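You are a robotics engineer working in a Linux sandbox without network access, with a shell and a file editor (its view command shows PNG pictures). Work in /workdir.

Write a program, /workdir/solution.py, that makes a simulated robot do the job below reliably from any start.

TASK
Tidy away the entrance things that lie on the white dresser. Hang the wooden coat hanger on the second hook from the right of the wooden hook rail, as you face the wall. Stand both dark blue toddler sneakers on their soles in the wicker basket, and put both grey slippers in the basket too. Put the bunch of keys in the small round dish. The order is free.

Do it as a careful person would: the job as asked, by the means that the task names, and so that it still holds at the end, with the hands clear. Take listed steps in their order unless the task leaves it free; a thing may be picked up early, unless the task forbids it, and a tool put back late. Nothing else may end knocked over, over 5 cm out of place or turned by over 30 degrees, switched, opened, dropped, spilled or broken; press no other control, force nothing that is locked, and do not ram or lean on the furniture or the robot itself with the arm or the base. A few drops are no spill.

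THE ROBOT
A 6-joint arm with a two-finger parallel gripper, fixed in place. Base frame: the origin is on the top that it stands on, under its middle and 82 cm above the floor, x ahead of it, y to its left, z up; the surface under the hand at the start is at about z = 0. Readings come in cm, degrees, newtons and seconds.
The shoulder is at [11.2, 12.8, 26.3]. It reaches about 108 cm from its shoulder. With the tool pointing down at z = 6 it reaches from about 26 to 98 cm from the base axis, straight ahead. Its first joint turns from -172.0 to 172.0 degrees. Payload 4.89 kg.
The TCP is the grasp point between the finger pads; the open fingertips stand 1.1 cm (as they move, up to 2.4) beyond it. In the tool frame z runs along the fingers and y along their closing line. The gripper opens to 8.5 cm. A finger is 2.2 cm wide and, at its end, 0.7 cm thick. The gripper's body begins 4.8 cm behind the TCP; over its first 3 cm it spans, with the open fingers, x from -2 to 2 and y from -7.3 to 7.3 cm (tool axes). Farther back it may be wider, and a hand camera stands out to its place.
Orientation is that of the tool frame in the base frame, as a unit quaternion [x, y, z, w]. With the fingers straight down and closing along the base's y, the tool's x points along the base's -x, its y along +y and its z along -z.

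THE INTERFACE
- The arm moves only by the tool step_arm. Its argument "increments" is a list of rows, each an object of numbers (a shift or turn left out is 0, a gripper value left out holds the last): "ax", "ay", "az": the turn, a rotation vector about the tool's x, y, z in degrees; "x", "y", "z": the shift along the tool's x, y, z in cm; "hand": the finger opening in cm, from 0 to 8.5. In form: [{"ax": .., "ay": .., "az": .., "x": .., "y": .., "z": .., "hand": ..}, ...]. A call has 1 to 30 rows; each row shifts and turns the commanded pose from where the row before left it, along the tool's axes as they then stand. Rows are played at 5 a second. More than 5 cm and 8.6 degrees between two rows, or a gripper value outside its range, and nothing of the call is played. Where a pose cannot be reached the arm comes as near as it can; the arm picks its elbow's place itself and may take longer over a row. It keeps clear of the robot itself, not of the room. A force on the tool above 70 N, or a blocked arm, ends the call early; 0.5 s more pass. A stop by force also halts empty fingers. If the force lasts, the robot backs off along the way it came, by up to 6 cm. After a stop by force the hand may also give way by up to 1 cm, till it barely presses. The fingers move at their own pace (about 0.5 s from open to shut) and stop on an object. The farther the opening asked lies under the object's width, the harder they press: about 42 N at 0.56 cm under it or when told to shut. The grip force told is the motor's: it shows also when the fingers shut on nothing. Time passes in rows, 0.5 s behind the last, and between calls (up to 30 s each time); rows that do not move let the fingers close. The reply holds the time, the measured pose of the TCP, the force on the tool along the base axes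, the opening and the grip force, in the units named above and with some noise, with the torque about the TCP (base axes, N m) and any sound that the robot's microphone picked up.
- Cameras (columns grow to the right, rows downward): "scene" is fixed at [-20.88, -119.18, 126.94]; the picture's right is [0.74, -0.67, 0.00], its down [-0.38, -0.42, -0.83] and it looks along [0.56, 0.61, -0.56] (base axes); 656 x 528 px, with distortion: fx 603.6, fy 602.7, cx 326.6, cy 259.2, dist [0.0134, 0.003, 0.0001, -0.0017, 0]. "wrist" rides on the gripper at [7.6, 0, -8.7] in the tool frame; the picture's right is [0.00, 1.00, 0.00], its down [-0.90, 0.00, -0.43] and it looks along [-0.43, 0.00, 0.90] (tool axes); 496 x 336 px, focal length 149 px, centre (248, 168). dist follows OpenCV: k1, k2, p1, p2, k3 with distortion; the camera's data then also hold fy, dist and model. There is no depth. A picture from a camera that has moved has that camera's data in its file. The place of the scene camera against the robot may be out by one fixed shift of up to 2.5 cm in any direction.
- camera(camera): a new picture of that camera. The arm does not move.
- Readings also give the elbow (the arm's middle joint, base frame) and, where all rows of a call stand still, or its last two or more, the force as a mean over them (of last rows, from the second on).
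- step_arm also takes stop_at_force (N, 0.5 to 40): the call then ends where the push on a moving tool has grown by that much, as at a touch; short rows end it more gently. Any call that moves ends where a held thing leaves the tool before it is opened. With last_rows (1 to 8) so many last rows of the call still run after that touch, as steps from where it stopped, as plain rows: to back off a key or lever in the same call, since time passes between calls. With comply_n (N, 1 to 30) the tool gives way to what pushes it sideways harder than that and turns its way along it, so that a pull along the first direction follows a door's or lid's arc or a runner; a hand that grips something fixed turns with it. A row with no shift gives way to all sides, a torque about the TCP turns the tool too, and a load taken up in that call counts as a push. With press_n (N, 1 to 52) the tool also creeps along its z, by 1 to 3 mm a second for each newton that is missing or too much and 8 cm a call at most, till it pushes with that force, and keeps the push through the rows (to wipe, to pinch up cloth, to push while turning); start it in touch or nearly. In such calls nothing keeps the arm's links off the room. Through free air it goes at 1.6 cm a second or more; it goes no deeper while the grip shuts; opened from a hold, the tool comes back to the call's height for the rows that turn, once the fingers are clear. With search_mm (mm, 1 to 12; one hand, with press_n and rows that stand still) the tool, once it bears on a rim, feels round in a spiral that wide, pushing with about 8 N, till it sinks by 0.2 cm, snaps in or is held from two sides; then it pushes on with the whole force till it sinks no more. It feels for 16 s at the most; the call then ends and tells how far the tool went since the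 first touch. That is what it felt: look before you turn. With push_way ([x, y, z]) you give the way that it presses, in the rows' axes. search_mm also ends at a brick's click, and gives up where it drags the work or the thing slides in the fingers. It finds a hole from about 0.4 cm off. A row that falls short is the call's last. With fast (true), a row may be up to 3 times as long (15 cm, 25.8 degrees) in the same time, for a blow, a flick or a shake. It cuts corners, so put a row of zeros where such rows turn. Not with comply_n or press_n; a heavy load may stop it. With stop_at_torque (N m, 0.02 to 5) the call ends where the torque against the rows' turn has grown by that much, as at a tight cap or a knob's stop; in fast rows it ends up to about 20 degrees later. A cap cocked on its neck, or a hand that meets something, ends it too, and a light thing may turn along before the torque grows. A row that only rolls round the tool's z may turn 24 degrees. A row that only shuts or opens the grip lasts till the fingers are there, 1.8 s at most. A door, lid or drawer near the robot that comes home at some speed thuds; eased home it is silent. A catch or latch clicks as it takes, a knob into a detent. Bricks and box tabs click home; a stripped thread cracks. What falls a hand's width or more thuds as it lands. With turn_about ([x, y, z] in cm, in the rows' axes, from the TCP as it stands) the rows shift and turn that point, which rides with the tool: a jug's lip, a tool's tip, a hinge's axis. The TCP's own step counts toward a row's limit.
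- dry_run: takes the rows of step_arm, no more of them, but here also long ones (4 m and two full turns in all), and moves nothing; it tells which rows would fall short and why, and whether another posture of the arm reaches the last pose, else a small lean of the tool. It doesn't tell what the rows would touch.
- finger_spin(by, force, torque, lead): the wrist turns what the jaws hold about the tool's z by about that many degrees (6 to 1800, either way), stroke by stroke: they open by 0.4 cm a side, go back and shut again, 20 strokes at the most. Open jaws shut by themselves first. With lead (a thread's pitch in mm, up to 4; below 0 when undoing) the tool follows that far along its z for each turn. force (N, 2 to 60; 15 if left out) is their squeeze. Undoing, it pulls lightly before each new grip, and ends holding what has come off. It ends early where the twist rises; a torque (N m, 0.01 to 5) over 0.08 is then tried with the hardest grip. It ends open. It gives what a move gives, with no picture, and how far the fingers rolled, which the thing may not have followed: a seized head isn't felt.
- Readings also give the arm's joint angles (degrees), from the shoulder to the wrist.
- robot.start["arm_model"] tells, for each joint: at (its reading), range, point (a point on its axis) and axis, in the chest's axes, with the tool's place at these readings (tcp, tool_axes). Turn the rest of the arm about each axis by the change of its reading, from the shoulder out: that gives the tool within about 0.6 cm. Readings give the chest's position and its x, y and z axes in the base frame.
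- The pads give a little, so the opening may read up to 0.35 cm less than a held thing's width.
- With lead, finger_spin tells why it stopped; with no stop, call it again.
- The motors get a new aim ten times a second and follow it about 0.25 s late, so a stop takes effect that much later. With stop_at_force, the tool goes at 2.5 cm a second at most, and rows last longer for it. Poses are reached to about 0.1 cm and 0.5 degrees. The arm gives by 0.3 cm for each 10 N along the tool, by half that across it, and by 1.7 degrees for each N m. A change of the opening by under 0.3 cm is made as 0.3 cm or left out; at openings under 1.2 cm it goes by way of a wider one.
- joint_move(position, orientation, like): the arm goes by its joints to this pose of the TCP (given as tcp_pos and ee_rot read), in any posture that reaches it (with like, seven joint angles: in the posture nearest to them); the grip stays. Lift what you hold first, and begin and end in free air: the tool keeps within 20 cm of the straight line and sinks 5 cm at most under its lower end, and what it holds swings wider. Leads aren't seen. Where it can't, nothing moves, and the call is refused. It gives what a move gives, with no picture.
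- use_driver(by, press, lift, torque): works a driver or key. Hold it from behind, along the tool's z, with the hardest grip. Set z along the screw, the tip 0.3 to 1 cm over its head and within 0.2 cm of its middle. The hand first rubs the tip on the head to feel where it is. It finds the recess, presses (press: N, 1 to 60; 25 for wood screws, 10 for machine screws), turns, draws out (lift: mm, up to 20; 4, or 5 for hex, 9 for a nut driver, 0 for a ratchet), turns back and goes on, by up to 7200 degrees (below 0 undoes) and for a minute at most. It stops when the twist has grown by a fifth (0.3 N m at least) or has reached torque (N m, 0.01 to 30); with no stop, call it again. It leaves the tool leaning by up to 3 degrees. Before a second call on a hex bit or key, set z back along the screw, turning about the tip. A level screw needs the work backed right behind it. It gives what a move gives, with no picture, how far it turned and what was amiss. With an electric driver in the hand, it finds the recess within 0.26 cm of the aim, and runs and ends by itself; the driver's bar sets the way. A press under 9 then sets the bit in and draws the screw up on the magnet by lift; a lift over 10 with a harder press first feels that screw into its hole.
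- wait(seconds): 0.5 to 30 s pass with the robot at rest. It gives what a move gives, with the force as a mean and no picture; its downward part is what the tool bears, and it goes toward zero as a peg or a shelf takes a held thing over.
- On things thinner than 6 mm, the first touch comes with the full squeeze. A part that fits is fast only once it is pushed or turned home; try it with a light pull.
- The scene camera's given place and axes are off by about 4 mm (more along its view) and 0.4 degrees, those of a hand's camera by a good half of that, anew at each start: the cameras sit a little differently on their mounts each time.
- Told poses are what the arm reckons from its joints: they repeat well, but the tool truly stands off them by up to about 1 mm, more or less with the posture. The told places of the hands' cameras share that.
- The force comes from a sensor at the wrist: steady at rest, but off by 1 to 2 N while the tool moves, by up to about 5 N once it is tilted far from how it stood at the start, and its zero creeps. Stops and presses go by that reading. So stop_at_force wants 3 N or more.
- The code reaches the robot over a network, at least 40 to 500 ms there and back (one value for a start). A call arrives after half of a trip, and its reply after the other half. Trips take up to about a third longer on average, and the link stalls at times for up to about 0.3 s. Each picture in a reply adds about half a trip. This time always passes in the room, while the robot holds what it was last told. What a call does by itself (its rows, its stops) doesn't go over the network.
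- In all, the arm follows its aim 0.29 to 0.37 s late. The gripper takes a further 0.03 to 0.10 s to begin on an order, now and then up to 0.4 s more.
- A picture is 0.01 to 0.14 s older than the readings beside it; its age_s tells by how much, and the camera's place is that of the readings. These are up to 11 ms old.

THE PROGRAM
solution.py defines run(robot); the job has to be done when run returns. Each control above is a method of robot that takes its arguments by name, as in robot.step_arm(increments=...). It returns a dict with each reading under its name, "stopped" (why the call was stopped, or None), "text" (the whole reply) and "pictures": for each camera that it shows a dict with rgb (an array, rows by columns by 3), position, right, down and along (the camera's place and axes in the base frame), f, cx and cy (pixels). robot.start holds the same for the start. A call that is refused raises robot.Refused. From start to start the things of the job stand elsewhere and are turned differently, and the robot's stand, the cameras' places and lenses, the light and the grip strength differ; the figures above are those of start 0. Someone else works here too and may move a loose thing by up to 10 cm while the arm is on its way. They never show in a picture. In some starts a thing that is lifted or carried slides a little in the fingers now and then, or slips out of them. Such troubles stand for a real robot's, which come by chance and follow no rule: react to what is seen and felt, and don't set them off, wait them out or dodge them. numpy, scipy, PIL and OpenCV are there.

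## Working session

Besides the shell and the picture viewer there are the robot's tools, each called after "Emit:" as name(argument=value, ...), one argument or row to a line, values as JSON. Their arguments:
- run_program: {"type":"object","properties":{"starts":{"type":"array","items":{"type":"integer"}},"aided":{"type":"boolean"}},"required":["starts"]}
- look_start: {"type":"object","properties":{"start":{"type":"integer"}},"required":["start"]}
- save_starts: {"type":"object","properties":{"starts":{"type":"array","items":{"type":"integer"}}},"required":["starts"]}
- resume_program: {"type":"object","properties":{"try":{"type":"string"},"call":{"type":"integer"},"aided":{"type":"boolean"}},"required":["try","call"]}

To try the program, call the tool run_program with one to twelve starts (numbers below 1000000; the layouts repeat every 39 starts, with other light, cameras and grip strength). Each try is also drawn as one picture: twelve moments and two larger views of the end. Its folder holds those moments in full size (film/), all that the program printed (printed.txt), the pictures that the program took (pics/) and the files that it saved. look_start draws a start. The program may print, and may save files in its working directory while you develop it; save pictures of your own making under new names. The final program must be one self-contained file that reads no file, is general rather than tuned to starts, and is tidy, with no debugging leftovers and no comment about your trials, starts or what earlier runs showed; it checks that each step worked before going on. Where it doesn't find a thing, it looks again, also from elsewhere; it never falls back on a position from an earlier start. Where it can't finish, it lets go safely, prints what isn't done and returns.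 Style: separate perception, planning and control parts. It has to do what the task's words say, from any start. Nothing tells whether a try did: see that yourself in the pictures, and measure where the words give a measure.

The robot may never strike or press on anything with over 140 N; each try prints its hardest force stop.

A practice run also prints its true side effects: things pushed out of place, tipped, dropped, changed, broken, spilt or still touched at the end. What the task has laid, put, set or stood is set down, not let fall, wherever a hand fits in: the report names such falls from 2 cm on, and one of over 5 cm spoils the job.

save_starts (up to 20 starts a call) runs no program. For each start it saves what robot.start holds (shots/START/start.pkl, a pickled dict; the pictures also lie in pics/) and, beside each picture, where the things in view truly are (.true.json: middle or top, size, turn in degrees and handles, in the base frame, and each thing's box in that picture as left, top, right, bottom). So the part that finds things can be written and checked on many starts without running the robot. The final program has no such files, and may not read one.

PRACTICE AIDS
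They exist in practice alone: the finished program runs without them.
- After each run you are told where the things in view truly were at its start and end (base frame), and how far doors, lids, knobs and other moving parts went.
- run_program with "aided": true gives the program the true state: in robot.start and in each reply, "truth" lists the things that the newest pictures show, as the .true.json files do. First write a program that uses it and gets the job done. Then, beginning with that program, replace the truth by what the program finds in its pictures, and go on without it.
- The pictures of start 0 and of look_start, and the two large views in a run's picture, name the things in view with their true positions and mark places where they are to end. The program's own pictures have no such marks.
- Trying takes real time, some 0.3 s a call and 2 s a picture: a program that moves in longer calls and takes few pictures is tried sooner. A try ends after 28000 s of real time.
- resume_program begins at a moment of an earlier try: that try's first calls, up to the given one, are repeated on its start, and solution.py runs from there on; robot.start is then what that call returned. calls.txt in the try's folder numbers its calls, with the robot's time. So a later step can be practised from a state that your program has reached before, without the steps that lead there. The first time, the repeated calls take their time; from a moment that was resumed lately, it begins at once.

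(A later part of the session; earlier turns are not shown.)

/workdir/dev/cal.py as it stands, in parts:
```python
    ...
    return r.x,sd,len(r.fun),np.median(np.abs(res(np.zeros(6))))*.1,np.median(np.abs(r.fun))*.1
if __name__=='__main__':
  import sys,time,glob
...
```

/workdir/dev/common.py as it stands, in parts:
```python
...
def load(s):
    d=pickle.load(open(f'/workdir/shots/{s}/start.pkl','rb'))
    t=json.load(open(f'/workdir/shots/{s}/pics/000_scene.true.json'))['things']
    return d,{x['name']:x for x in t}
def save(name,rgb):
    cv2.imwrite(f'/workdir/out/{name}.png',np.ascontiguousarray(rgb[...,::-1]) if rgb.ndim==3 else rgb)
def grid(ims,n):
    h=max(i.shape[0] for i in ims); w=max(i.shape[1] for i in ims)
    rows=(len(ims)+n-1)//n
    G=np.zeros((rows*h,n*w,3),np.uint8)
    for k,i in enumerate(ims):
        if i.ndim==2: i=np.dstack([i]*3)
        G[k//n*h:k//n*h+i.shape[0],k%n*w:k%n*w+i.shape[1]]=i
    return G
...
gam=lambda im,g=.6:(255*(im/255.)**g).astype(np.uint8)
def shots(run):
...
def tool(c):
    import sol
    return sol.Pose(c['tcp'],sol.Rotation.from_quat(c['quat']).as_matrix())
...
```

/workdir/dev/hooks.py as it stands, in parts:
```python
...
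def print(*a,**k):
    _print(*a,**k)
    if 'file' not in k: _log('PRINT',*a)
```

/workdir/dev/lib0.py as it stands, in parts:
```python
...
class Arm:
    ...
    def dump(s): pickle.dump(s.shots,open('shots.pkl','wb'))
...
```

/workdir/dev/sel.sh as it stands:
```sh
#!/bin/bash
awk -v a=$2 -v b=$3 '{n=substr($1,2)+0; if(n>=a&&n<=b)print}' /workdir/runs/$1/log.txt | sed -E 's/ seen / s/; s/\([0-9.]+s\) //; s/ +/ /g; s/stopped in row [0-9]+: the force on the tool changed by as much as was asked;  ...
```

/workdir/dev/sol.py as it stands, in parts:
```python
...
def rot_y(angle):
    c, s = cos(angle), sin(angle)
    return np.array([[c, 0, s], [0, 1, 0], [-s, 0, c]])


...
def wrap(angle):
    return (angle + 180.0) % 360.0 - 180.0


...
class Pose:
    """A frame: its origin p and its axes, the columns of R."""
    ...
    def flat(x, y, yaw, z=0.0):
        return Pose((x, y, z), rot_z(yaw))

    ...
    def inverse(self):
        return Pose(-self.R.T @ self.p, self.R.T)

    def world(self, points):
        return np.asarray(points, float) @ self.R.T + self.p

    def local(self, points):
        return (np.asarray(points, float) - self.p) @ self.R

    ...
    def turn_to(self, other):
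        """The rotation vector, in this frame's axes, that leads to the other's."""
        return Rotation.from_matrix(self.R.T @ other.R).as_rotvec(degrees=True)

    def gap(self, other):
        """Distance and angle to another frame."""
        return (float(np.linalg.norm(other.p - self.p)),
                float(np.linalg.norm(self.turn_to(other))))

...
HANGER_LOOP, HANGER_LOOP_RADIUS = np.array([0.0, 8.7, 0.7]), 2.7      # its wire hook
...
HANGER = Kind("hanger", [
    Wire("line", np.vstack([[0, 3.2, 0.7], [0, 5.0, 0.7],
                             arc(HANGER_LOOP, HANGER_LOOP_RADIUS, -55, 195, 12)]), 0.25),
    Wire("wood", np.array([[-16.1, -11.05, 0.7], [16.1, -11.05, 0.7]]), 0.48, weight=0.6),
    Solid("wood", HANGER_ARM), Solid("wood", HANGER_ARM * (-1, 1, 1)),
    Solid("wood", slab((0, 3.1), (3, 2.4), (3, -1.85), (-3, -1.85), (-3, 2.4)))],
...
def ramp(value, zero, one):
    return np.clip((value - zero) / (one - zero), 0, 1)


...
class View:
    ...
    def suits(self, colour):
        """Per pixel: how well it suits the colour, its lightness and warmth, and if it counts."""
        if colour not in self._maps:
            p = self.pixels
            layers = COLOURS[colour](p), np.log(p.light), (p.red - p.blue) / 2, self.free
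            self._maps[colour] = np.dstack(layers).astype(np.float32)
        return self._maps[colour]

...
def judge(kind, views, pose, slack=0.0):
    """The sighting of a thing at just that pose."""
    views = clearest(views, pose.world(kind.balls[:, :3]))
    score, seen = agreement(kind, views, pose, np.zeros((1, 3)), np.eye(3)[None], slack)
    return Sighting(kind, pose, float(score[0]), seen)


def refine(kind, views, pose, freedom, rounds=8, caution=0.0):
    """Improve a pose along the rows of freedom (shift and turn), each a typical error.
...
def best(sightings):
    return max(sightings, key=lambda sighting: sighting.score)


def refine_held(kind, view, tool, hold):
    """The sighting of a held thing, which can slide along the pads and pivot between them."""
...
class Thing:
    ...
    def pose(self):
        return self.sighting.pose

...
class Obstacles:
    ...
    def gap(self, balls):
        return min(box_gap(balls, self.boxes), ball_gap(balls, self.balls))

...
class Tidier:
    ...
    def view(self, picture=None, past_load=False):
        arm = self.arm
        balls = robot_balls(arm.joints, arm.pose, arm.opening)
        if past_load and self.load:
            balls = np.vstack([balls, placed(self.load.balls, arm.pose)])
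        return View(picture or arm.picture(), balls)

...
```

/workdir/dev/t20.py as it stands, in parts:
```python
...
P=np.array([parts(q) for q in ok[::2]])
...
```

```bash
cd /workdir/dev; cat > t33.py <<'E'
# true in-hand poses
import pickle
from common import *
from sol import *
from scipy.optimize import least_squares
D=pickle.load(open('held.pkl','rb'))
def truth_pose(h,guess):
    def res(v):
        R=guess.R@Rotation.from_rotvec(v,degrees=True).as_matrix(); P=Pose(R=R)
        ext=np.abs(R[2])@h['size']
        return [wrap(P.yaw-h['yaw']),P.tilt-h['tilt'],(ext-(h['foot_top_z'][1]-h['foot_top_z'][0]))*8,*(v*0.02)]
    sols=[]
    for v0 in itertools.product((-6,6),repeat=3):
        r=least_squares(res,np.array(v0,float)); R=guess.R@Rotation.from_rotvec(r.x,degrees=True).as_matrix()
        p=Pose(np.array(h['centre'])-R@(0,0,.7),R)
        if np.abs(r.fun[:3]).max()<1.5 and not any(p.gap(q)[1]<1 for q in sols): sols.append(p)
    return sols
for c in D:
    t=tool(c); V=view(c); guess=t@c['prior']
    g=best(refine_held(HANGER,V,t,Pose((0,0,1),rot_y(p))@Pose((0,0,-1))@c['prior']) for p in ((0,) if t.local(c['h']['centre'])[2]<6 else (-20,-40))).pose
    sols=truth_pose(c['h'],g)
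    if not sols: c['true']=None; print(c['run'],c['call'],'none'); c.pop('V'); continue
    sc=[judge(HANGER,[V],p,slack=0.3).score for p in sols]; c['true']=sols[int(np.argmax(sc))]; c.pop('V')
    hold=t.inverse()@c['true']; rel=hold@c['prior'].inverse()
    print(c['run'],c['call'],len(sols),np.round(sorted(sc)[::-1][:2],2),'turn',Pose().turn_to(rel).round(),'grip',hold.local((0,0,1)).round(1),'prior grip',c['prior'].local((0,0,1)).round(1),'loop',hold.world(HANGER_LOOP).round(1))
pickle.dump(D,open('held2.pkl','wb'))
E
python3 t33.py
```

```text
012_start0 251 4 [0.51 0.51] turn [ 2.  1. -4.] grip [-5.8 -1.3  2.2] prior grip [-5.6 -1.3  1.7] loop [ 8.7 -6.1  5.6]
012_start0 254 2 [0.49 0.44] turn [-5. -4. -5.] grip [-5.8 -1.6  2.1] prior grip [-5.6 -1.3  1.7] loop [ 8.4 -5.9  7. ]
012_start0 256 2 [0.45 0.28] turn [-6. -4. -5.] grip [-5.8 -1.6  2.3] prior grip [-5.6 -1.3  1.7] loop [ 8.3 -5.8  7.2]
012_start0 259 2 [0.44 0.31] turn [-6. -4. -5.] grip [-5.9 -1.6  2.2] prior grip [-5.6 -1.3  1.7] loop [ 8.4 -5.9  7.1]
012_start0 265 2 [0.53 0.5 ] turn [-6. -3. -6.] grip [-5.8 -1.5  2.2] prior grip [-5.6 -1.3  1.7] loop [ 8.3 -5.9  7.1]
013_start1 137 4 [0.55 0.51] turn [-4. -1. -4.] grip [-6.  -1.5  2.2] prior grip [-6.1 -1.3  1.7] loop [ 8.9 -5.7  6.5]
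013_start1 141 2 [0.56 0.52] turn [-8. -2. -5.] grip [-6.1 -1.7  2.2] prior grip [-6.1 -1.3  1.7] loop [ 8.8 -5.7  7.1]
013_start1 143 2 [0.57 0.47] turn [-8. -2. -5.] grip [-6.  -1.7  2.1] prior grip [-6.1 -1.3  1.7] loop [ 8.8 -5.7  7. ]
013_start2 127 1 [0.41] turn [ 0. -0. -0.] grip [ 7.3 -2.2  1.5] prior grip [ 7.3 -2.3  1.5] loop [12.   5.4  1.8]
013_start2 129 2 [0.47 0.29] turn [-5. -3. -1.] grip [ 7.4 -2.2  1.4] prior grip [ 7.3 -2.3  1.5] loop [12.1  5.2  1.8]
013_start2 131 2 [0.51 0.36] turn [-5. -3. -0.] grip [ 7.4 -2.1  1.3] prior grip [ 7.3 -2.3  1.5] loop [12.   5.2  1.7]
013_start3 104 2 [0.51 0.51] turn [-6. -4. -7.] grip [-5.6 -1.7  2.2] prior grip [-5.3 -1.3  1.7] loop [ 8.1 -6.1  7.2]
013_start3 108 2 [0.5  0.44] turn [-6. -3. -8.] grip [-5.8 -1.4  2.4] prior grip [-5.3 -1.3  1.7] loop [ 7.9 -6.   7.2]
013_start3 110 1 [0.38] turn [-7. -4. -6.] grip [-5.7 -1.5  2.3] prior grip [-5.3 -1.3  1.7] loop [ 8.  -5.9  7.3]
013_start4 101 3 [0.49 0.44] turn [-5. -7. -6.] grip [-5.8 -1.6  2.2] prior grip [-5.4 -1.2  1.6] loop [ 8.  -6.1  7.4]
013_start4 105 1 [0.58] turn [-6. -9. -6.] grip [-5.8 -1.6  2.2] prior grip [-5.4 -1.2  1.6] loop [ 7.7 -6.   7.9]
013_start4 107 2 [0.51 0.42] turn [-6. -9. -6.] grip [-5.8 -1.6  2.2] prior grip [-5.4 -1.2  1.6] loop [ 7.7 -5.9  7.9]
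017_start10 293 2 [0.26 0.22] turn [  4. -27.  -2.] grip [-6.2 -1.3  2.1] prior grip [-5.4 -1.1  1.6] loop [ 6.1 -6.   9.3]
017_start10 297 2 [0.39 0.28] turn [  4. -33.  -1.] grip [-6.4 -1.4  2.1] prior grip [-5.4 -1.1  1.6] loop [ 5.4 -5.9 10.1]
017_start10 299 2 [0.4  0.37] turn [  4. -34.  -1.] grip [-6.4 -1.4  2. ] prior grip [-5.4 -1.1  1.6] loop [ 5.3 -5.9 10. ]
017_start5 114 4 [0.47 0.42] turn [ 0. -5. -4.] grip [-5.6 -1.4  2.2] prior grip [-5.2 -1.3  1.9] loop [ 8.  -6.3  6.6]
017_start5 118 1 [0.52] turn [ -2. -16.  -4.] grip [-6.  -1.4  2.3] prior grip [-5.2 -1.3  1.9] loop [ 7.  -5.8  8.6]
017_start5 120 2 [0.56 0.48] turn [ -2. -16.  -4.] grip [-6.  -1.5  2.3] prior grip [-5.2 -1.3  1.9] loop [ 7.1 -5.9  8.5]
017_start6 110 2 [0.37 0.32] turn [ 1. -7. -4.] grip [-6.1 -1.4  2. ] prior grip [-5.5 -1.6  1.5] loop [ 8.5 -5.9  6.8]
017_start6 114 2 [0.53 0.22] turn [ 0. -9. -4.] grip [-6.2 -1.4  1.9] prior grip [-5.5 -1.6  1.5] loop [ 8.5 -5.7  7.1]
017_start6 116 2 [0.5  0.32] turn [ 0. -9. -4.] grip [-6.2 -1.4  1.8] prior grip [-5.5 -1.6  1.5] loop [ 8.4 -5.7  7.1]
017_start6 146 4 [0.45 0.44] turn [-1.  1. -3.] grip [-5.9 -1.3  2.4] prior grip [-5.7 -1.6  1.7] loop [ 8.9 -6.   5.8]
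017_start6 149 2 [0.53 0.27] turn [-0. -6. -2.] grip [-6.1 -1.4  1.9] prior grip [-5.7 -1.6  1.7] loop [ 8.8 -5.8  6.4]
017_start6 151 2 [0.48 0.31] turn [ 0. -5. -2.] grip [-6.1 -1.4  1.9] prior grip [-5.7 -1.6  1.7] loop [ 8.9 -5.7  6.4]
017_start6 180 3 [0.47 0.46] turn [ 1. -3. -5.] grip [-6.  -1.4  2. ] prior grip [-5.5 -1.6  1.8] loop [ 8.7 -6.1  6.2]
017_start6 184 2 [0.53 0.35] turn [ 1. -6. -3.] grip [-6.2 -1.3  2. ] prior grip [-5.5 -1.6  1.8] loop [ 8.7 -5.7  6.7]
017_start6 186 2 [0.48 0.36] turn [-0. -6. -3.] grip [-6.1 -1.4  2. ] prior grip [-5.5 -1.6  1.8] loop [ 8.7 -5.7  6.8]
017_start6 214 4 [0.48 0.47] turn [ 0. -4. -4.] grip [-5.9 -1.4  2.1] prior grip [-5.4 -1.6  1.7] loop [ 8.5 -6.1  6.4]
017_start6 217 2 [0.52 0.47] turn [-1. -6. -3.] grip [-6.1 -1.4  2. ] prior grip [-5.4 -1.6  1.7] loop [ 8.6 -5.7  6.8]
017_start6 219 2 [0.48 0.29] turn [-1. -7. -3.] grip [-6.1 -1.4  2. ] prior grip [-5.4 -1.6  1.7] loop [ 8.6 -5.7  6.9]
017_start7 124 4 [0.53 0.51] turn [-0.  3.  0.] grip [-7.4 -2.4  2.5] prior grip [-7.6 -2.2  1.7] loop [11.5 -5.4  5.4]
017_start7 127 2 [0.55 0.32] turn [-0. -6.  0.] grip [-7.5 -2.4  1.7] prior grip [-7.6 -2.2  1.7] loop [11.  -5.4  6.5]
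017_start7 129 2 [0.54 0.39] turn [-1. -6.  0.] grip [-7.6 -2.5  1.8] prior grip [-7.6 -2.2  1.7] loop [11.1 -5.4  6.6]
017_start8 161 4 [0.59 0.48] turn [ 5. 13.  1.] grip [-6.5 -1.5  2.4] prior grip [-6.5 -2.   1.7] loop [10.9 -5.3  2.7]
017_start8 174 1 [0.51] turn [-0. -0.  1.] grip [-6.6 -1.8  1.8] prior grip [-6.4 -2.   1.7] loop [10.5 -5.2  5.2]
017_start8 177 2 [0.53 0.52] turn [-10.  -5.  -7.] grip [-6.6 -1.7  2.3] prior grip [-6.4 -2.   1.7] loop [ 9.1 -5.6  7.5]
017_start8 179 2 [0.52 0.45] turn [-10.  -7.  -4.] grip [-6.7 -2.   1.9] prior grip [-6.4 -2.   1.7] loop [ 9.4 -5.4  7.5]
017_start9 115 3 [0.54 0.44] turn [-1. -1. -2.] grip [-6.1 -1.5  2. ] prior grip [-5.9 -1.6  1.8] loop [ 9.2 -5.6  6.2]
017_start9 119 2 [0.56 0.46] turn [-2. -2. -2.] grip [-6.1 -1.5  2.1] prior grip [-5.9 -1.6  1.8] loop [ 9.1 -5.7  6.4]
017_start9 121 2 [0.58 0.44] turn [-6. -2. -3.] grip [-6.  -1.7  2.1] prior grip [-5.9 -1.6  1.8] loop [ 8.9 -5.7  6.9]
017_start9 140 4 [0.55 0.53] turn [-1. -1. -4.] grip [-6.  -1.4  2.1] prior grip [-5.7 -1.5  1.7] loop [ 9.  -5.9  6.1]
017_start9 144 2 [0.56 0.45] turn [-3. -3. -4.] grip [-6.  -1.5  2. ] prior grip [-5.7 -1.5  1.7] loop [ 8.8 -5.8  6.5]
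017_start9 146 2 [0.56 0.42] turn [-7. -3. -5.] grip [-6.  -1.6  2.1] prior grip [-5.7 -1.5  1.7] loop [ 8.7 -5.7  7. ]
018_start5 175 4 [0.45 0.43] turn [-1. -4. -5.] grip [-5.6 -1.4  2.2] prior grip [-5.2 -1.4  1.8] loop [ 8.1 -6.3  6.5]
018_start5 179 2 [0.54 0.23] turn [ -3. -12.  -4.] grip [-5.8 -1.4  2.2] prior grip [-5.2 -1.4  1.8] loop [ 7.5 -5.9  7.9]
018_start5 181 2 [0.54 0.42] turn [ -3. -11.  -4.] grip [-5.9 -1.4  2.2] prior grip [-5.2 -1.4  1.8] loop [ 7.6 -5.8  7.8]
018_start6 121 3 [0.41 0.32] turn [-1. -7. -4.] grip [-6.  -1.5  2.1] prior grip [-5.5 -1.7  1.7] loop [ 8.4 -6.   7. ]
018_start6 125 2 [0.53 0.22] turn [ 1. -8. -3.] grip [-6.1 -1.4  2. ] prior grip [-5.5 -1.7  1.7] loop [ 8.5 -5.8  6.9]
018_start6 127 2 [0.49 0.31] turn [ 1. -8. -3.] grip [-6.2 -1.4  2. ] prior grip [-5.5 -1.7  1.7] loop [ 8.6 -5.8  6.9]
018_start8 133 4 [0.5  0.38] turn [10. 12.  2.] grip [-6.6 -1.1  3.2] prior grip [-6.5 -1.9  1.7] loop [10.7 -5.   3.3]
018_start8 289 2 [0.57 0.49] turn [-18.   9. 114.] grip [ 6.  -1.5  1.2] prior grip [-6.5 -1.9  1.7] loop [10.5  5.5  1.8]
018_start8 291 1 [0.34] turn [-17.   7. 121.] grip [ 6.1 -0.9  1.3] prior grip [-6.5 -1.9  1.7] loop [9.7 6.  2. ]
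018_start8 293 1 [0.33] turn [-16.   6. 125.] grip [ 6.1 -0.4  1.5] prior grip [-6.5 -1.9  1.7] loop [9.1 6.1 2. ]
018_start9 251 2 [0.55 0.54] turn [ 0. -0. -3.] grip [-6.1 -1.5  1.8] prior grip [-5.8 -1.6  1.7] loop [ 9.1 -6.   5.7]
018_start9 255 2 [0.56 0.48] turn [-5. -2. -4.] grip [-6.1 -1.6  1.9] prior grip [-5.8 -1.6  1.7] loop [ 9.  -5.8  6.5]
018_start9 257 2 [0.54 0.48] turn [-8. -2. -5.] grip [-6.1 -1.7  2.1] prior grip [-5.8 -1.6  1.7] loop [ 8.9 -5.7  7. ]
022_start10 105 5 [0.44 0.42] turn [ 1.  1. -1.] grip [-6.3 -1.6  2.3] prior grip [-6.3 -1.6  1.7] loop [ 9.6 -5.6  5.9]
022_start10 108 2 [0.42 0.36] turn [ 1. -4. -1.] grip [-6.5 -1.5  1.6] prior grip [-6.3 -1.6  1.7] loop [ 9.5 -5.5  6.3]
022_start10 110 2 [0.41 0.39] turn [ 2. -4. -1.] grip [-6.5 -1.5  1.7] prior grip [-6.3 -1.6  1.7] loop [ 9.5 -5.4  6.2]
022_start14 133 1 [0.51] turn [ 2. -1. -4.] grip [-5.5 -1.1  2.1] prior grip [-5.3 -1.2  1.8] loop [ 8.4 -6.1  5.5]
022_start14 137 2 [0.53 0.35] turn [-3. -6. -5.] grip [-5.6 -1.4  2.3] prior grip [-5.3 -1.2  1.8] loop [ 7.8 -6.   7.1]
022_start14 139 2 [0.51 0.36] turn [-4. -6. -5.] grip [-5.5 -1.4  2.3] prior grip [-5.3 -1.2  1.8] loop [ 7.8 -6.   7.1]
022_start15 105 1 [0.55] turn [ 0.  0. -0.] grip [-6.7 -1.9  1.7] prior grip [-6.6 -2.   1.7] loop [10.3 -5.4  5.8]
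022_start15 108 2 [0.54 0.35] turn [ 0. -0. -0.] grip [-6.7 -1.8  1.7] prior grip [-6.6 -2.   1.7] loop [10.3 -5.3  5.9]
022_start15 110 2 [0.56 0.34] turn [-0.  0.  0.] grip [-6.7 -1.9  1.8] prior grip [-6.6 -2.   1.7] loop [10.3 -5.3  5.8]
022_start16 105 2 [0.43 0.31] turn [ -6. -45.  -6.] grip [-6.5 -2.1  2.3] prior grip [-5.5 -1.3  1.8] loop [ 2.5 -5.6 12.1]
022_start16 109 2 [0.44 0.37] turn [ -5. -45.  -6.] grip [-6.5 -2.   2.3] prior grip [-5.5 -1.3  1.8] loop [ 2.6 -5.7 12. ]
022_start17 107 1 [0.32] turn [ -1. -48.   0.] grip [-8.6 -3.   1.5] prior grip [-7.9 -2.8  1.6] loop [ 5.2 -5.3 13.5]
022_start17 111 2 [0.46 0.28] turn [  2. -50.   1.] grip [-8.7 -3.   1.2] prior grip [-7.9 -2.8  1.6] loop [ 5.4 -5.5 13.5]
022_start17 113 2 [0.46 0.36] turn [  2. -49.   1.] grip [-8.6 -3.1  1.3] prior grip [-7.9 -2.8  1.6] loop [ 5.4 -5.5 13.5]
022_start18 117 3 [0.57 0.56] turn [-1.  1. -0.] grip [-7.7 -2.4  1.9] prior grip [-7.9 -2.3  1.6] loop [11.6 -5.4  5.5]
022_start18 120 2 [0.56 0.33] turn [-3. -8.  0.] grip [-7.8 -2.7  1.9] prior grip [-7.9 -2.3  1.6] loop [11.  -5.3  7.6]
022_start18 122 2 [0.51 0.4 ] turn [-2. -8. -0.] grip [-7.8 -2.6  1.9] prior grip [-7.9 -2.3  1.6] loop [10.9 -5.3  7.5]
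022_start19 139 3 [0.54 0.53] turn [-0.  0. -2.] grip [-6.1 -1.7  2. ] prior grip [-5.9 -1.9  1.8] loop [10.1 -6.   4.2]
022_start19 143 2 [0.52 0.49] turn [-0. -1. -2.] grip [-6.1 -1.7  1.8] prior grip [-5.9 -1.9  1.8] loop [10.  -5.9  4.3]
022_start19 145 2 [0.47 0.43] turn [-0. -1. -3.] grip [-6.1 -1.6  1.9] prior grip [-5.9 -1.9  1.8] loop [10.  -5.9  4.3]
022_start20 105 4 [0.5 0.4] turn [ 1. -8. -3.] grip [-5.7 -1.4  2.2] prior grip [-5.5 -1.5  1.8] loop [ 8.  -6.1  7. ]
022_start20 109 1 [0.52] turn [ -2. -21.  -3.] grip [-6.2 -1.6  2.3] prior grip [-5.5 -1.5  1.8] loop [ 6.7 -5.7  9.4]
022_start20 111 2 [0.52 0.37] turn [ -3. -21.  -3.] grip [-6.1 -1.7  2.4] prior grip [-5.5 -1.5  1.8] loop [ 6.6 -5.8  9.5]
022_start5 172 1 [0.52] turn [ -1. -29.  -4.] grip [-6.2 -1.7  2.5] prior grip [-5.2 -1.3  1.7] loop [ 5.9 -6.1  9.9]
022_start5 176 2 [0.52 0.45] turn [ -2. -36.  -4.] grip [-6.3 -1.7  2.5] prior grip [-5.2 -1.3  1.7] loop [ 4.9 -5.8 10.8]
022_start5 178 2 [0.55 0.51] turn [ -5. -37.  -5.] grip [-6.5 -1.8  2.5] prior grip [-5.2 -1.3  1.7] loop [ 4.5 -5.6 11.2]
022_start6 121 4 [0.44 0.44] turn [ 0. -2. -5.] grip [-5.9 -1.4  2.1] prior grip [-5.5 -1.5  1.8] loop [ 8.6 -6.1  6.1]
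022_start6 125 2 [0.53 0.23] turn [ 1. -6. -3.] grip [-6.1 -1.4  2. ] prior grip [-5.5 -1.5  1.8] loop [ 8.7 -5.8  6.6]
022_start6 127 2 [0.5  0.25] turn [ 2. -6. -3.] grip [-6.1 -1.4  1.9] prior grip [-5.5 -1.5  1.8] loop [ 8.7 -5.8  6.6]
022_start8 109 1 [0.55] turn [ 0. -0.  0.] grip [-7.5 -2.4  1.8] prior grip [-7.4 -2.6  1.7] loop [11.5 -5.5  5.5]
022_start8 112 2 [0.55 0.44] turn [-0. -1.  0.] grip [-7.6 -2.3  1.6] prior grip [-7.4 -2.6  1.7] loop [11.4 -5.3  5.6]
022_start8 114 2 [0.55 0.34] turn [-0. -2.  0.] grip [-7.7 -2.3  1.7] prior grip [-7.4 -2.6  1.7] loop [11.5 -5.2  5.7]
022_start9 107 4 [0.52 0.51] turn [-3. -5. -4.] grip [-5.9 -1.5  2.1] prior grip [-5.8 -1.2  1.8] loop [ 8.5 -5.8  6.9]
022_start9 111 2 [0.56 0.47] turn [-5. -6. -4.] grip [-5.9 -1.5  2.2] prior grip [-5.8 -1.2  1.8] loop [ 8.3 -5.7  7.3]
022_start9 113 2 [0.53 0.41] turn [-5. -6. -4.] grip [-5.9 -1.6  2.1] prior grip [-5.8 -1.2  1.8] loop [ 8.3 -5.8  7.3]
```

```bash
cd /workdir/dev; cat > t34.py <<'E'
import pickle,sys,time
from common import *
from sol import *
from multiprocessing import Pool
D=[c for c in pickle.load(open('held2.pkl','rb')) if c['true'] is not None and not (c['run']=='018_start8' and c['call']>280) and c['run']!='012_start0']
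def turned(hold,about,turn):
    return Pose(about,Rotation.from_rotvec(turn,degrees=True).as_matrix())@Pose(-np.array(about))@hold
def variant(name):
    def old(V,t,hold): return refine_held(HANGER,V,t,hold)
    def make(pivots,sh,tu,rounds=10,caution=0.0,kind=HANGER,rolls=(0,),final=False):
        def f(V,t,hold):
            pads=np.array((0,0,2.0))
            def fit(start,k=1,rounds=rounds):
                axes,grip=start.R,start.local(pads)
                shifts=[[*a*s,0,0,0] for a,s in zip(axes,sh)]
                turns=[[*np.cross(grip,np.radians(a*s)),*a*s] for a,s in zip(axes,tu)]
                return refine(kind,[V],t@start,k*np.array(shifts+turns),rounds,caution)
            b=best(fit(turned(hold,pads,(r,p,0))) for p in pivots for r in rolls)
            if final: b=best([b,fit(t.inverse()@b.pose,.6)])
            return b
        return f
    def heavy(w,r):
        p=HANGER.pieces; return replace(HANGER,pieces=[replace(p[0],weight=w,radius=r),*p[1:]])
    return eval(name)
def job(a):
    name,i=a; c=D[i]; rng=np.random.default_rng(i); t=tool(c); V=view(c)
    prior=c['prior']@Pose.flat(*rng.normal(0,(.45,.25)),rng.normal(0,1))
    s=variant(name)(V,t,prior)
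    return [*(t.local(s.pose.world(HANGER_LOOP))-t.local(c['true'].world(HANGER_LOOP))),s.pose.gap(c['true'])[1],s.score]
if __name__=='__main__':
  with Pool(2) as P:
    for name in sys.argv[1:]:
        t0=time.time(); E=np.array(P.map(job,[(name,i) for i in range(len(D))])); n=np.linalg.norm(E[:,:3],axis=1)
        print(name,'\n   mean',E[:,:3].mean(0).round(2),'sd',E[:,:3].std(0).round(2),'n pct',np.percentile(n,(50,90,100)).round(2),'ang',np.percentile(E[:,3],(50,90,100)).round(1),'score',E[:,4].mean().round(3),'%.1fs'%((time.time()-t0)*2/len(D)),[(D[i]['run'][1:3]+D[i]['run'][9:],D[i]['call'],round(n[i],1)) for i in np.argsort(-n)[:4]])
E
export OMP_NUM_THREADS=1 OPENBLAS_NUM_THREADS=1; python3 t34.py old "make(range(-56,17,8),(.3,.2,.3),(3,3,2.5))" "make(range(-56,17,8),(.3,.2,.3),(3,3,2.5),kind=heavy(2.5,.25))" "make(range(-56,17,8),(.3,.2,.3),(3,3,2.5),kind=heavy(2.5,.4))"
```

```text
old 
   mean [ 0.3  -0.08 -0.18] sd [0.89 0.3  1.64] n pct [ 0.37  1.44 15.01] ang [ 3.9  9.9 69.9] score 0.471 0.7s [('1710', 299, np.float64(15.0)), ('188', 133, np.float64(5.4)), ('176', 146, np.float64(4.1)), ('178', 179, np.float64(3.6))]
make(range(-56,17,8),(.3,.2,.3),(3,3,2.5)) 
   mean [-0.01 -0.14  0.34] sd [0.43 0.18 1.07] n pct [0.35 1.98 7.43] ang [ 3.8  9.8 39.9] score 0.481 1.0s [('188', 133, np.float64(7.4)), ('132', 127, np.float64(3.3)), ('2217', 113, np.float64(2.8)), ('2214', 133, np.float64(2.7))]
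make(range(-56,17,8),(.3,.2,.3),(3,3,2.5),kind=heavy(2.5,.25)) 
   mean [ 0.09 -0.14 -0.13] sd [0.26 0.18 0.23] n pct [0.33 0.54 2.04] ang [ 3.5  6.9 13.2] score 0.488 1.1s [('176', 186, np.float64(2.0)), ('2216', 105, np.float64(0.9)), ('176', 214, np.float64(0.8)), ('226', 121, np.float64(0.7))]
make(range(-56,17,8),(.3,.2,.3),(3,3,2.5),kind=heavy(2.5,.4)) 
   mean [ 0.07 -0.14 -0.11] sd [0.29 0.2  0.23] n pct [0.33 0.62 2.16] ang [ 3.7  7.  10.9] score 0.511 1.0s [('176', 186, np.float64(2.2)), ('132', 127, np.float64(1.1)), ('2216', 105, np.float64(0.9)), ('131', 141, np.float64(0.8))]
```

```bash
cd /workdir/dev; export OMP_NUM_THREADS=1 OPENBLAS_NUM_THREADS=1; python3 t34.py "make(range(-56,17,8),(.3,.2,.3),(3,3,2.5),kind=heavy(4,.3),final=True)" "make(range(-54,19,6),(.3,.2,.3),(3,3,2.5),kind=heavy(2.5,.3),final=True)" "make(range(-54,19,6),(.3,.2,.3),(3,3,2.5),kind=heavy(3,.3),caution=.005)" "make(range(-54,19,6),(.4,.2,.3),(4,3,2.5),kind=heavy(3,.3),rounds=12)" | sed 's/np.float64//g'
```

```text
make(range(-56,17,8),(.3,.2,.3),(3,3,2.5),kind=heavy(4,.3),final=True) 
   mean [ 0.07 -0.15 -0.07] sd [0.32 0.21 0.25] n pct [0.33 0.59 2.48] ang [ 4.4  8.3 11. ] score 0.515 1.2s [('176', 186, (2.5)), ('132', 127, (1.1)), ('131', 141, (0.9)), ('176', 214, (0.9))]
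make(range(-54,19,6),(.3,.2,.3),(3,3,2.5),kind=heavy(2.5,.3),final=True) 
   mean [ 0.08 -0.13 -0.08] sd [0.24 0.19 0.24] n pct [0.33 0.59 1.15] ang [ 3.6  7.8 15. ] score 0.505 1.7s [('176', 186, (1.1)), ('132', 127, (1.1)), ('1710', 297, (0.9)), ('2216', 105, (0.9))]
make(range(-54,19,6),(.3,.2,.3),(3,3,2.5),kind=heavy(3,.3),caution=.005) 
   mean [ 0.07 -0.14 -0.07] sd [0.35 0.19 0.78] n pct [0.34 0.64 7.14] ang [ 3.2  6.6 40.2] score 0.498 1.7s [('188', 133, (7.1)), ('176', 186, (2.2)), ('132', 127, (1.0)), ('2216', 105, (0.9))]
make(range(-54,19,6),(.4,.2,.3),(4,3,2.5),kind=heavy(3,.3),rounds=12) 
   mean [ 0.11 -0.13 -0.12] sd [0.21 0.15 0.2 ] n pct [0.33 0.56 0.88] ang [ 3.8  7.1 10.8] score 0.508 1.8s [('2216', 105, (0.9)), ('176', 214, (0.8)), ('186', 121, (0.8)), ('226', 121, (0.7))]
```

```bash
cd /workdir/dev; ./sel.sh 022_start17 100 400 . 'fit<best' 220 | head -30; echo; ./sel.sh 022_start16 100 130 . 'fit<best' 200 | head -24; grep -h "STOP.*hang_hanger" /workdir/runs/022*/log.txt | cut -c1-200
```

```text
[100] refine hanger 0.57 s1.0 at [97.4 52.7 0. ] yaw 6 tilt 0 | err [-0.1 0.1 -0. ] 0 ttilt 0 bs<follow<reach_for<pick
[100] search hanger 0.57 s1.0 at [97.4 52.7 0. ] yaw 7 tilt 0 | err [-0.1 0.1 -0. ] 1 ttilt 0 bs<follow<reach_for<pick
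[102] refine hanger 0.53 s0.9 at [97.4 52.6 0. ] yaw 6 tilt 0 | err [-0.1 -0. -0. ] 0 ttilt 0 confirm<reach_for<pick<hang_hanger
[104] refine hanger 0.49 s0.7 at [97.7 52.8 0. ] yaw 7 tilt 0 | err [ 0.2 0.2 -0. ] 1 ttilt 0 confirm<pick<hang_hanger
[107] refine hanger 0.24 s0.5 at [98.7 52.6 17.6] yaw 5 tilt 14 | err [3.1 1.9 8.3] 11 ttilt 48 fit<refine_held<see_load<pick
[111] refine hanger 0.44 s0.9 at [64.8 43.9 50.3] yaw 4 tilt 59 | err [ 0.8 0.3 -0.1] 0 ttilt 62 fit<refine_held<see_load<hang_hanger
[113] refine hanger 0.45 s0.9 at [64.3 46.6 61.9] yaw 5 tilt 57 | err [ 1.2 1. -0.1] 6 ttilt 67 fit<refine_held<see_load<hang_hanger
[118] STOP touch straight<move<hang_hanger
[118] PRINT Trouble: the hanger's loop met the hook too early.
[122] plan_route None [ 32. 21. 110. 244. 92. -125.] [ 21. 68. 28. 111. 85. 164.] travel<put_back<recover<recovering
[122] plan_route None [ 32. 21. 110. 244. 92. -125.] [ 21. 68. 28. 111. 85. 164.] travel<put_back<recover<recovering
[123] PRINT Not done: hanger, keys.

[100] refine hanger 0.55 s1.0 at [105.5 -33.5 0. ] yaw -45 tilt 0 | err [ 0.3 -0. -0. ] -0 ttilt 0 confirm<reach_for<pick<hang_hanger
[102] refine hanger 0.40 s0.9 at [105.5 -33.5 0. ] yaw -46 tilt 0 | err [ 0.3 -0. -0. ] -1 ttilt 0 confirm<pick<hang_hanger
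[105] refine hanger 0.30 s0.6 at [106.9 -35.1 18.5] yaw -54 tilt 20 | err [ 3.1 -1.7 7.2] -3 ttilt 45 fit<refine_held<see_load<pick
[109] refine hanger 0.45 s0.9 at [ 79.9 -18.1 50.4] yaw -41 tilt 62 | err [1.4 0.6 0.1] 2 ttilt 56 fit<refine_held<see_load<hang_hanger
[110] STOP stopped in row 5: the held thing left the tool; the commanded pose is now the measured one along<travel<hang_hanger
[110] heard: thud, thud along<travel<hang_hanger
[110] PRINT Trouble: the hanger slipped out of the fingers.
[113] refine hanger 0.04 s0.9 at [91. -5.8 55.4] yaw -53 tilt 78 | err [10.1 7.3 43.1] 12 ttilt 21 best<find_hanging<check_hanger<inspect
[113] refine hanger 0.04 s0.8 at [90. -8.7 55.7] yaw 122 tilt 100 | err [10.2 5.1 43.2] -173 ttilt 21 best<find_hanging<check_hanger<inspect
[115] refine hanger 0.07 s0.8 at [93.4 -5.7 54.8] yaw -10 tilt 82 | err [12.8 7.1 42.5] 55 ttilt 21 best<find_hanging<check_hanger<inspect
[115] refine hanger 0.05 s0.8 at [90.7 -6.5 54.7] yaw 163 tilt 93 | err [10.5 7.6 42.2] -132 ttilt 21 best<find_hanging<check_hanger<inspect
[117] refine hanger 0.03 s1.0 at [90.5 -5.2 55.7] yaw -37 tilt 90 | err [ 9.7 7.7 43.3] 28 ttilt 21 best<find_hanging<check_hanger<inspect
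[117] refine hanger 0.02 s1.0 at [91.6 -7.6 54.6] yaw 133 tilt 88 | err [11.7 6.4 42.3] -162 ttilt 21 best<find_hanging<check_hanger<inspect
[119] refine hanger 0.41 s1.0 at [ 72.3 -14.6 0. ] yaw -45 tilt 0 | err [ -8.1 -1.1 -11.7] 20 ttilt 21 bs<follow<find<check_hanger
[119] search hanger 0.46 s1.0 at [ 89.6 -21.8 0. ] yaw -83 tilt 0 | err [ 9.2 -8.3 -11.7] -18 ttilt 21 bs<follow<find<check_hanger
[119] search hanger 0.50 s1.0 at [ 84.8 -11.3 2.2] yaw 126 tilt 180 | err [ 4.4 2.2 -10.9] -169 ttilt 21 bs<follow<find<check_hanger
[125] refine rail 0.33 s1.0 at [83.9 5.4 0.6] yaw -46 tilt 0 | err [-1.3 -1.7 0.6] -1 ttilt None best<measure_wall<measure_hook<hang_hanger
[125] refine rail 0.55 s1.0 at [84.4 6.5 0.6] yaw -46 tilt 0 | err [-0.6 -0.5 0.6] -1 ttilt None best<measure_wall<measure_hook<hang_hanger
[125] refine rail 0.58 s1.0 at [84.5 6.6 0.6] yaw -45 tilt 0 | err [-0.4 -0.3 0.6] -0 ttilt None best<measure_wall<measure_hook<hang_hanger
[125] refine rail 0.58 s1.0 at [84.5 6.6 0.6] yaw -45 tilt 0 | err [-0.4 -0.3 0.6] -0 ttilt None best<measure_wall<measure_hook<hang_hanger
[125] refine rail 0.58 s1.0 at [84.5 6.6 0.6] yaw -45 tilt 0 | err [-0.4 -0.3 0.6] -0 ttilt None best<measure_wall<measure_hook<hang_hanger
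[125] refine rail 0.56 s1.0 at [84.7 6.8 0.5] yaw -45 tilt 0 | err [-0.2 -0.2 0.5] -0 ttilt None best<measure_wall<measure_hook<hang_hanger
[125] refine rail 0.47 s1.0 at [84.8 7.7 0.1] yaw -44 tilt 0 | err [0.1 0.8 0.1] 1 ttilt None best<measure_wall<measure_hook<hang_hanger
[125] plan_hanger_grasp None reach_for<pick<hang_hanger
[117] STOP stopped in row 12: the force on the tool changed by as much as was asked; the commanded po straight<move<hang_hanger<work_on [82.8 -5.5 54.6] [ 0.8  0.  -0.9] [ -31   29    0   87  198   28
[110] STOP stopped in row 5: the held thing left the tool; the commanded pose is now the measured one along<travel<hang_hanger<work_on [ 71.6 -14.4  61.4] [-2.  -2.5 -3.6] [ -33   14    0  108  225   
[118] STOP stopped in row 5: the force on the tool changed by as much as was asked; the commanded pos straight<move<hang_hanger<work_on [53.8 52.9 55.8] [ 0.4  5.6 -2.2] [  41   32    0   97  243  101
[129] STOP stopped in row 9: the force on the tool changed by as much as was asked; the commanded pos straight<move<hang_hanger<work_on [61.4 53.4 54.3] [ 1.5  1.9 -1.5] [  18   29    0   88  203   31
```

```bash
cd /workdir/dev; cat > t35.py <<'E'
from common import *
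from sol import *
ims=[]
for run,call in (('022_start6',147),('022_start10',130),('022_start16',119)):
    c=[c for c in shots(run) if c['call']==call and c['cam']=='wrist'][0]; V=view(c)
    ims+=[cv2.resize(gam(c['rgb'],.8)[:260,60:440],None,fx=1.7,fy=1.7)]+[cv2.resize((V.suits(k)[...,0]*255).astype(np.uint8)[:260,60:440],None,fx=1.7,fy=1.7) for k in('wood','wicker')]
save('a',grid(ims,3))
E
python3 t35.py
```

```text
(no output)
```

View /workdir/out/a.png

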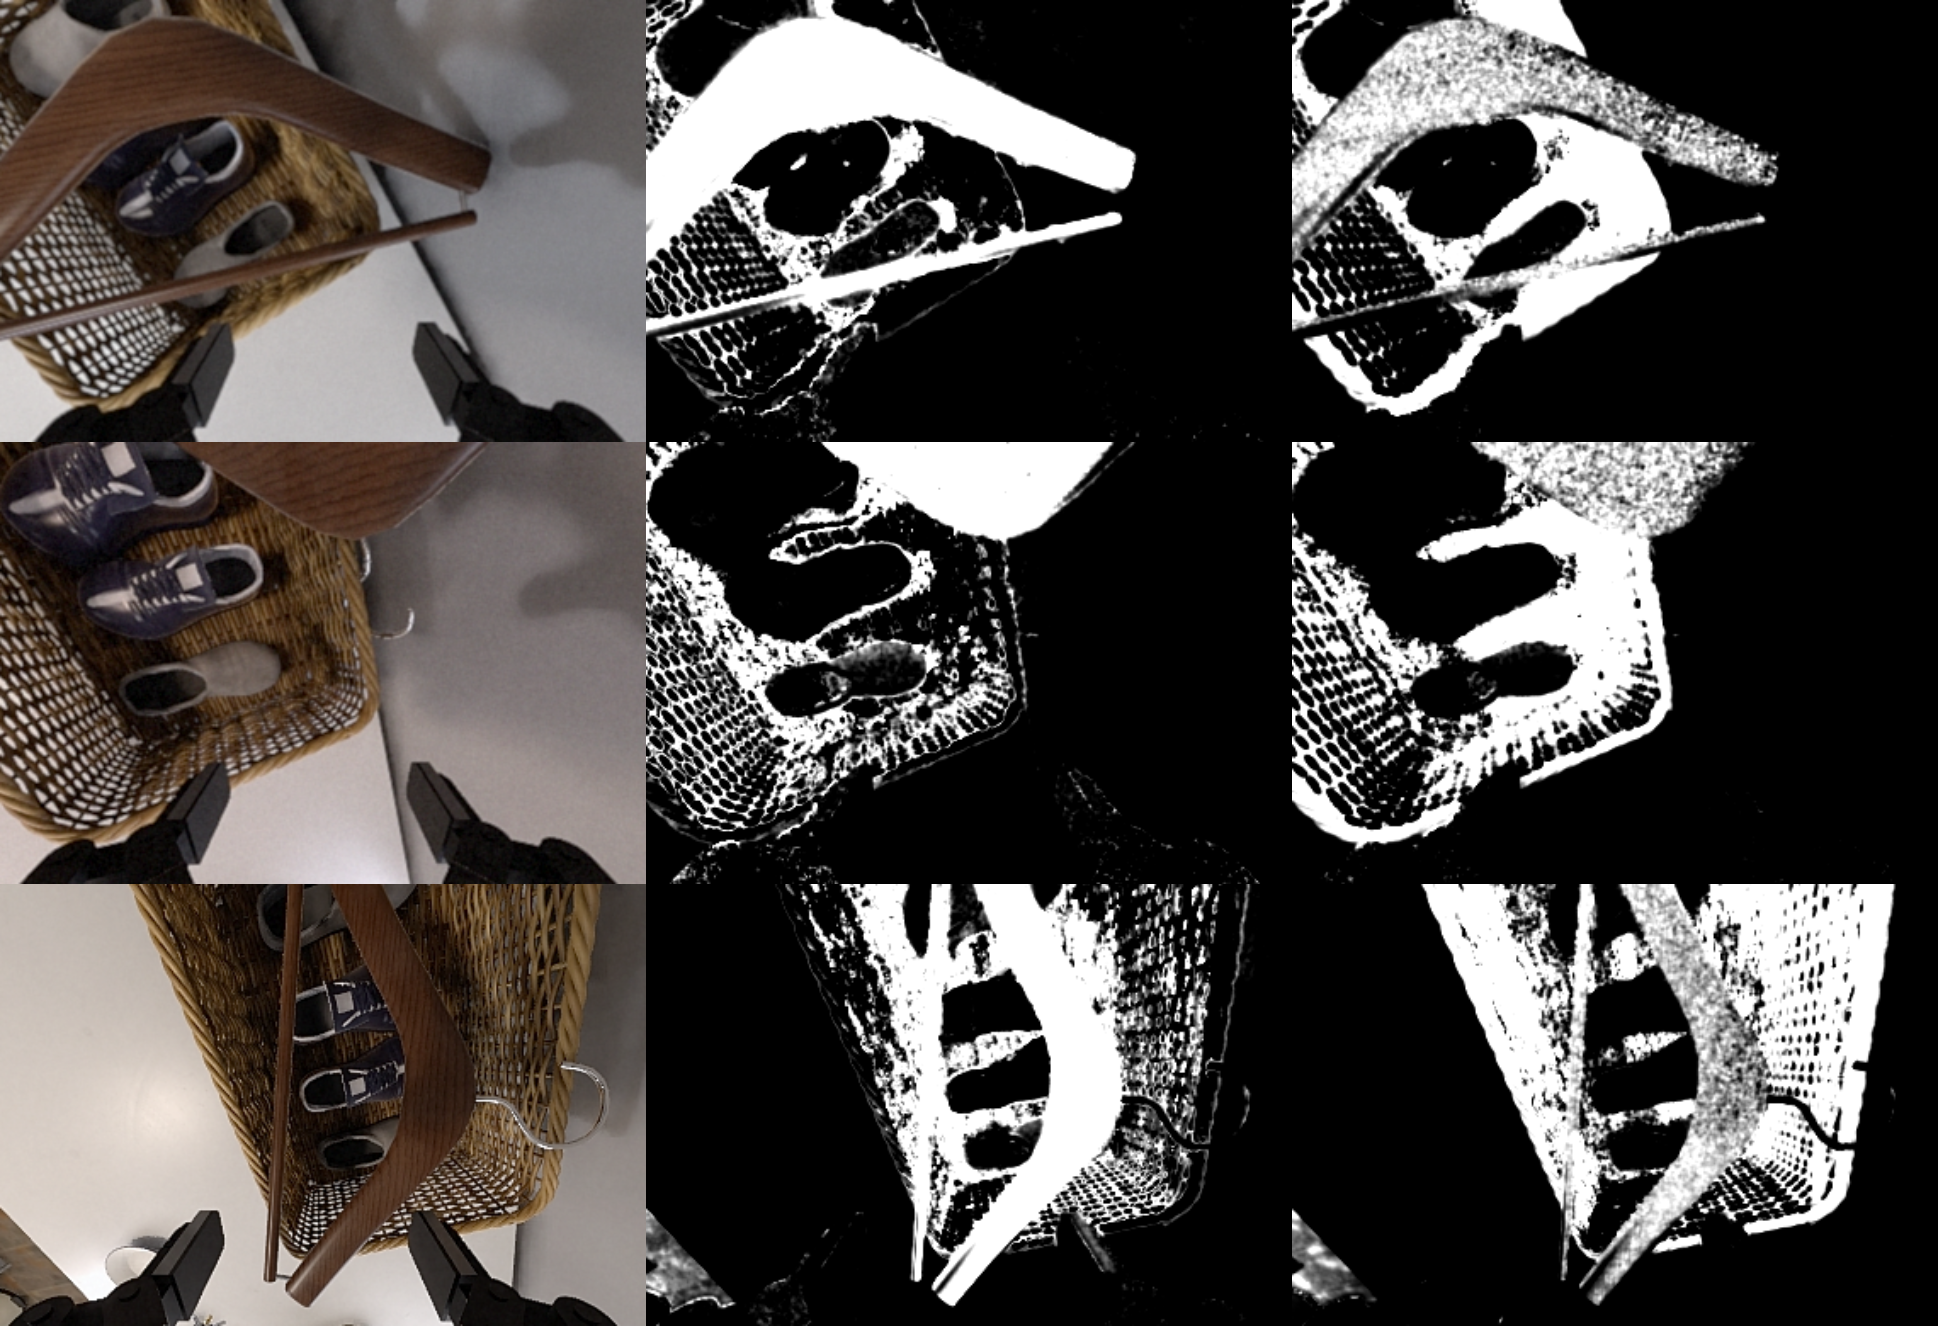

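```bash
cd /workdir/dev; cat > t35.py <<'E'
from common import *
from sol import *
ims=[]
for run,call in (('022_start6',147),('022_start10',130),('022_start16',119),('013_start2',129)):
    c=[c for c in shots(run) if c['call']==call and c['cam']=='wrist'][0]; V=view(c); p=V.pixels
    base=ramp(p.red,.07,.2)*ramp(p.red,.9,.65)*ramp(p.blue,.02,-.07)
    maps=[base*ramp(p.red+p.blue,-.02,.08), base*ramp(p.red+p.blue*.75,.02,.12), ramp(p.red+p.blue,-.2,.3)]
    ims+=[cv2.resize(gam(c['rgb'],.8)[:260,60:440],None,fx=1.25,fy=1.25)]+[cv2.resize((m*255).astype(np.uint8)[:260,60:440],None,fx=1.25,fy=1.25) for m in maps]
save('a',grid(ims,4))
E
python3 t35.py
```

```text
(no output)
```

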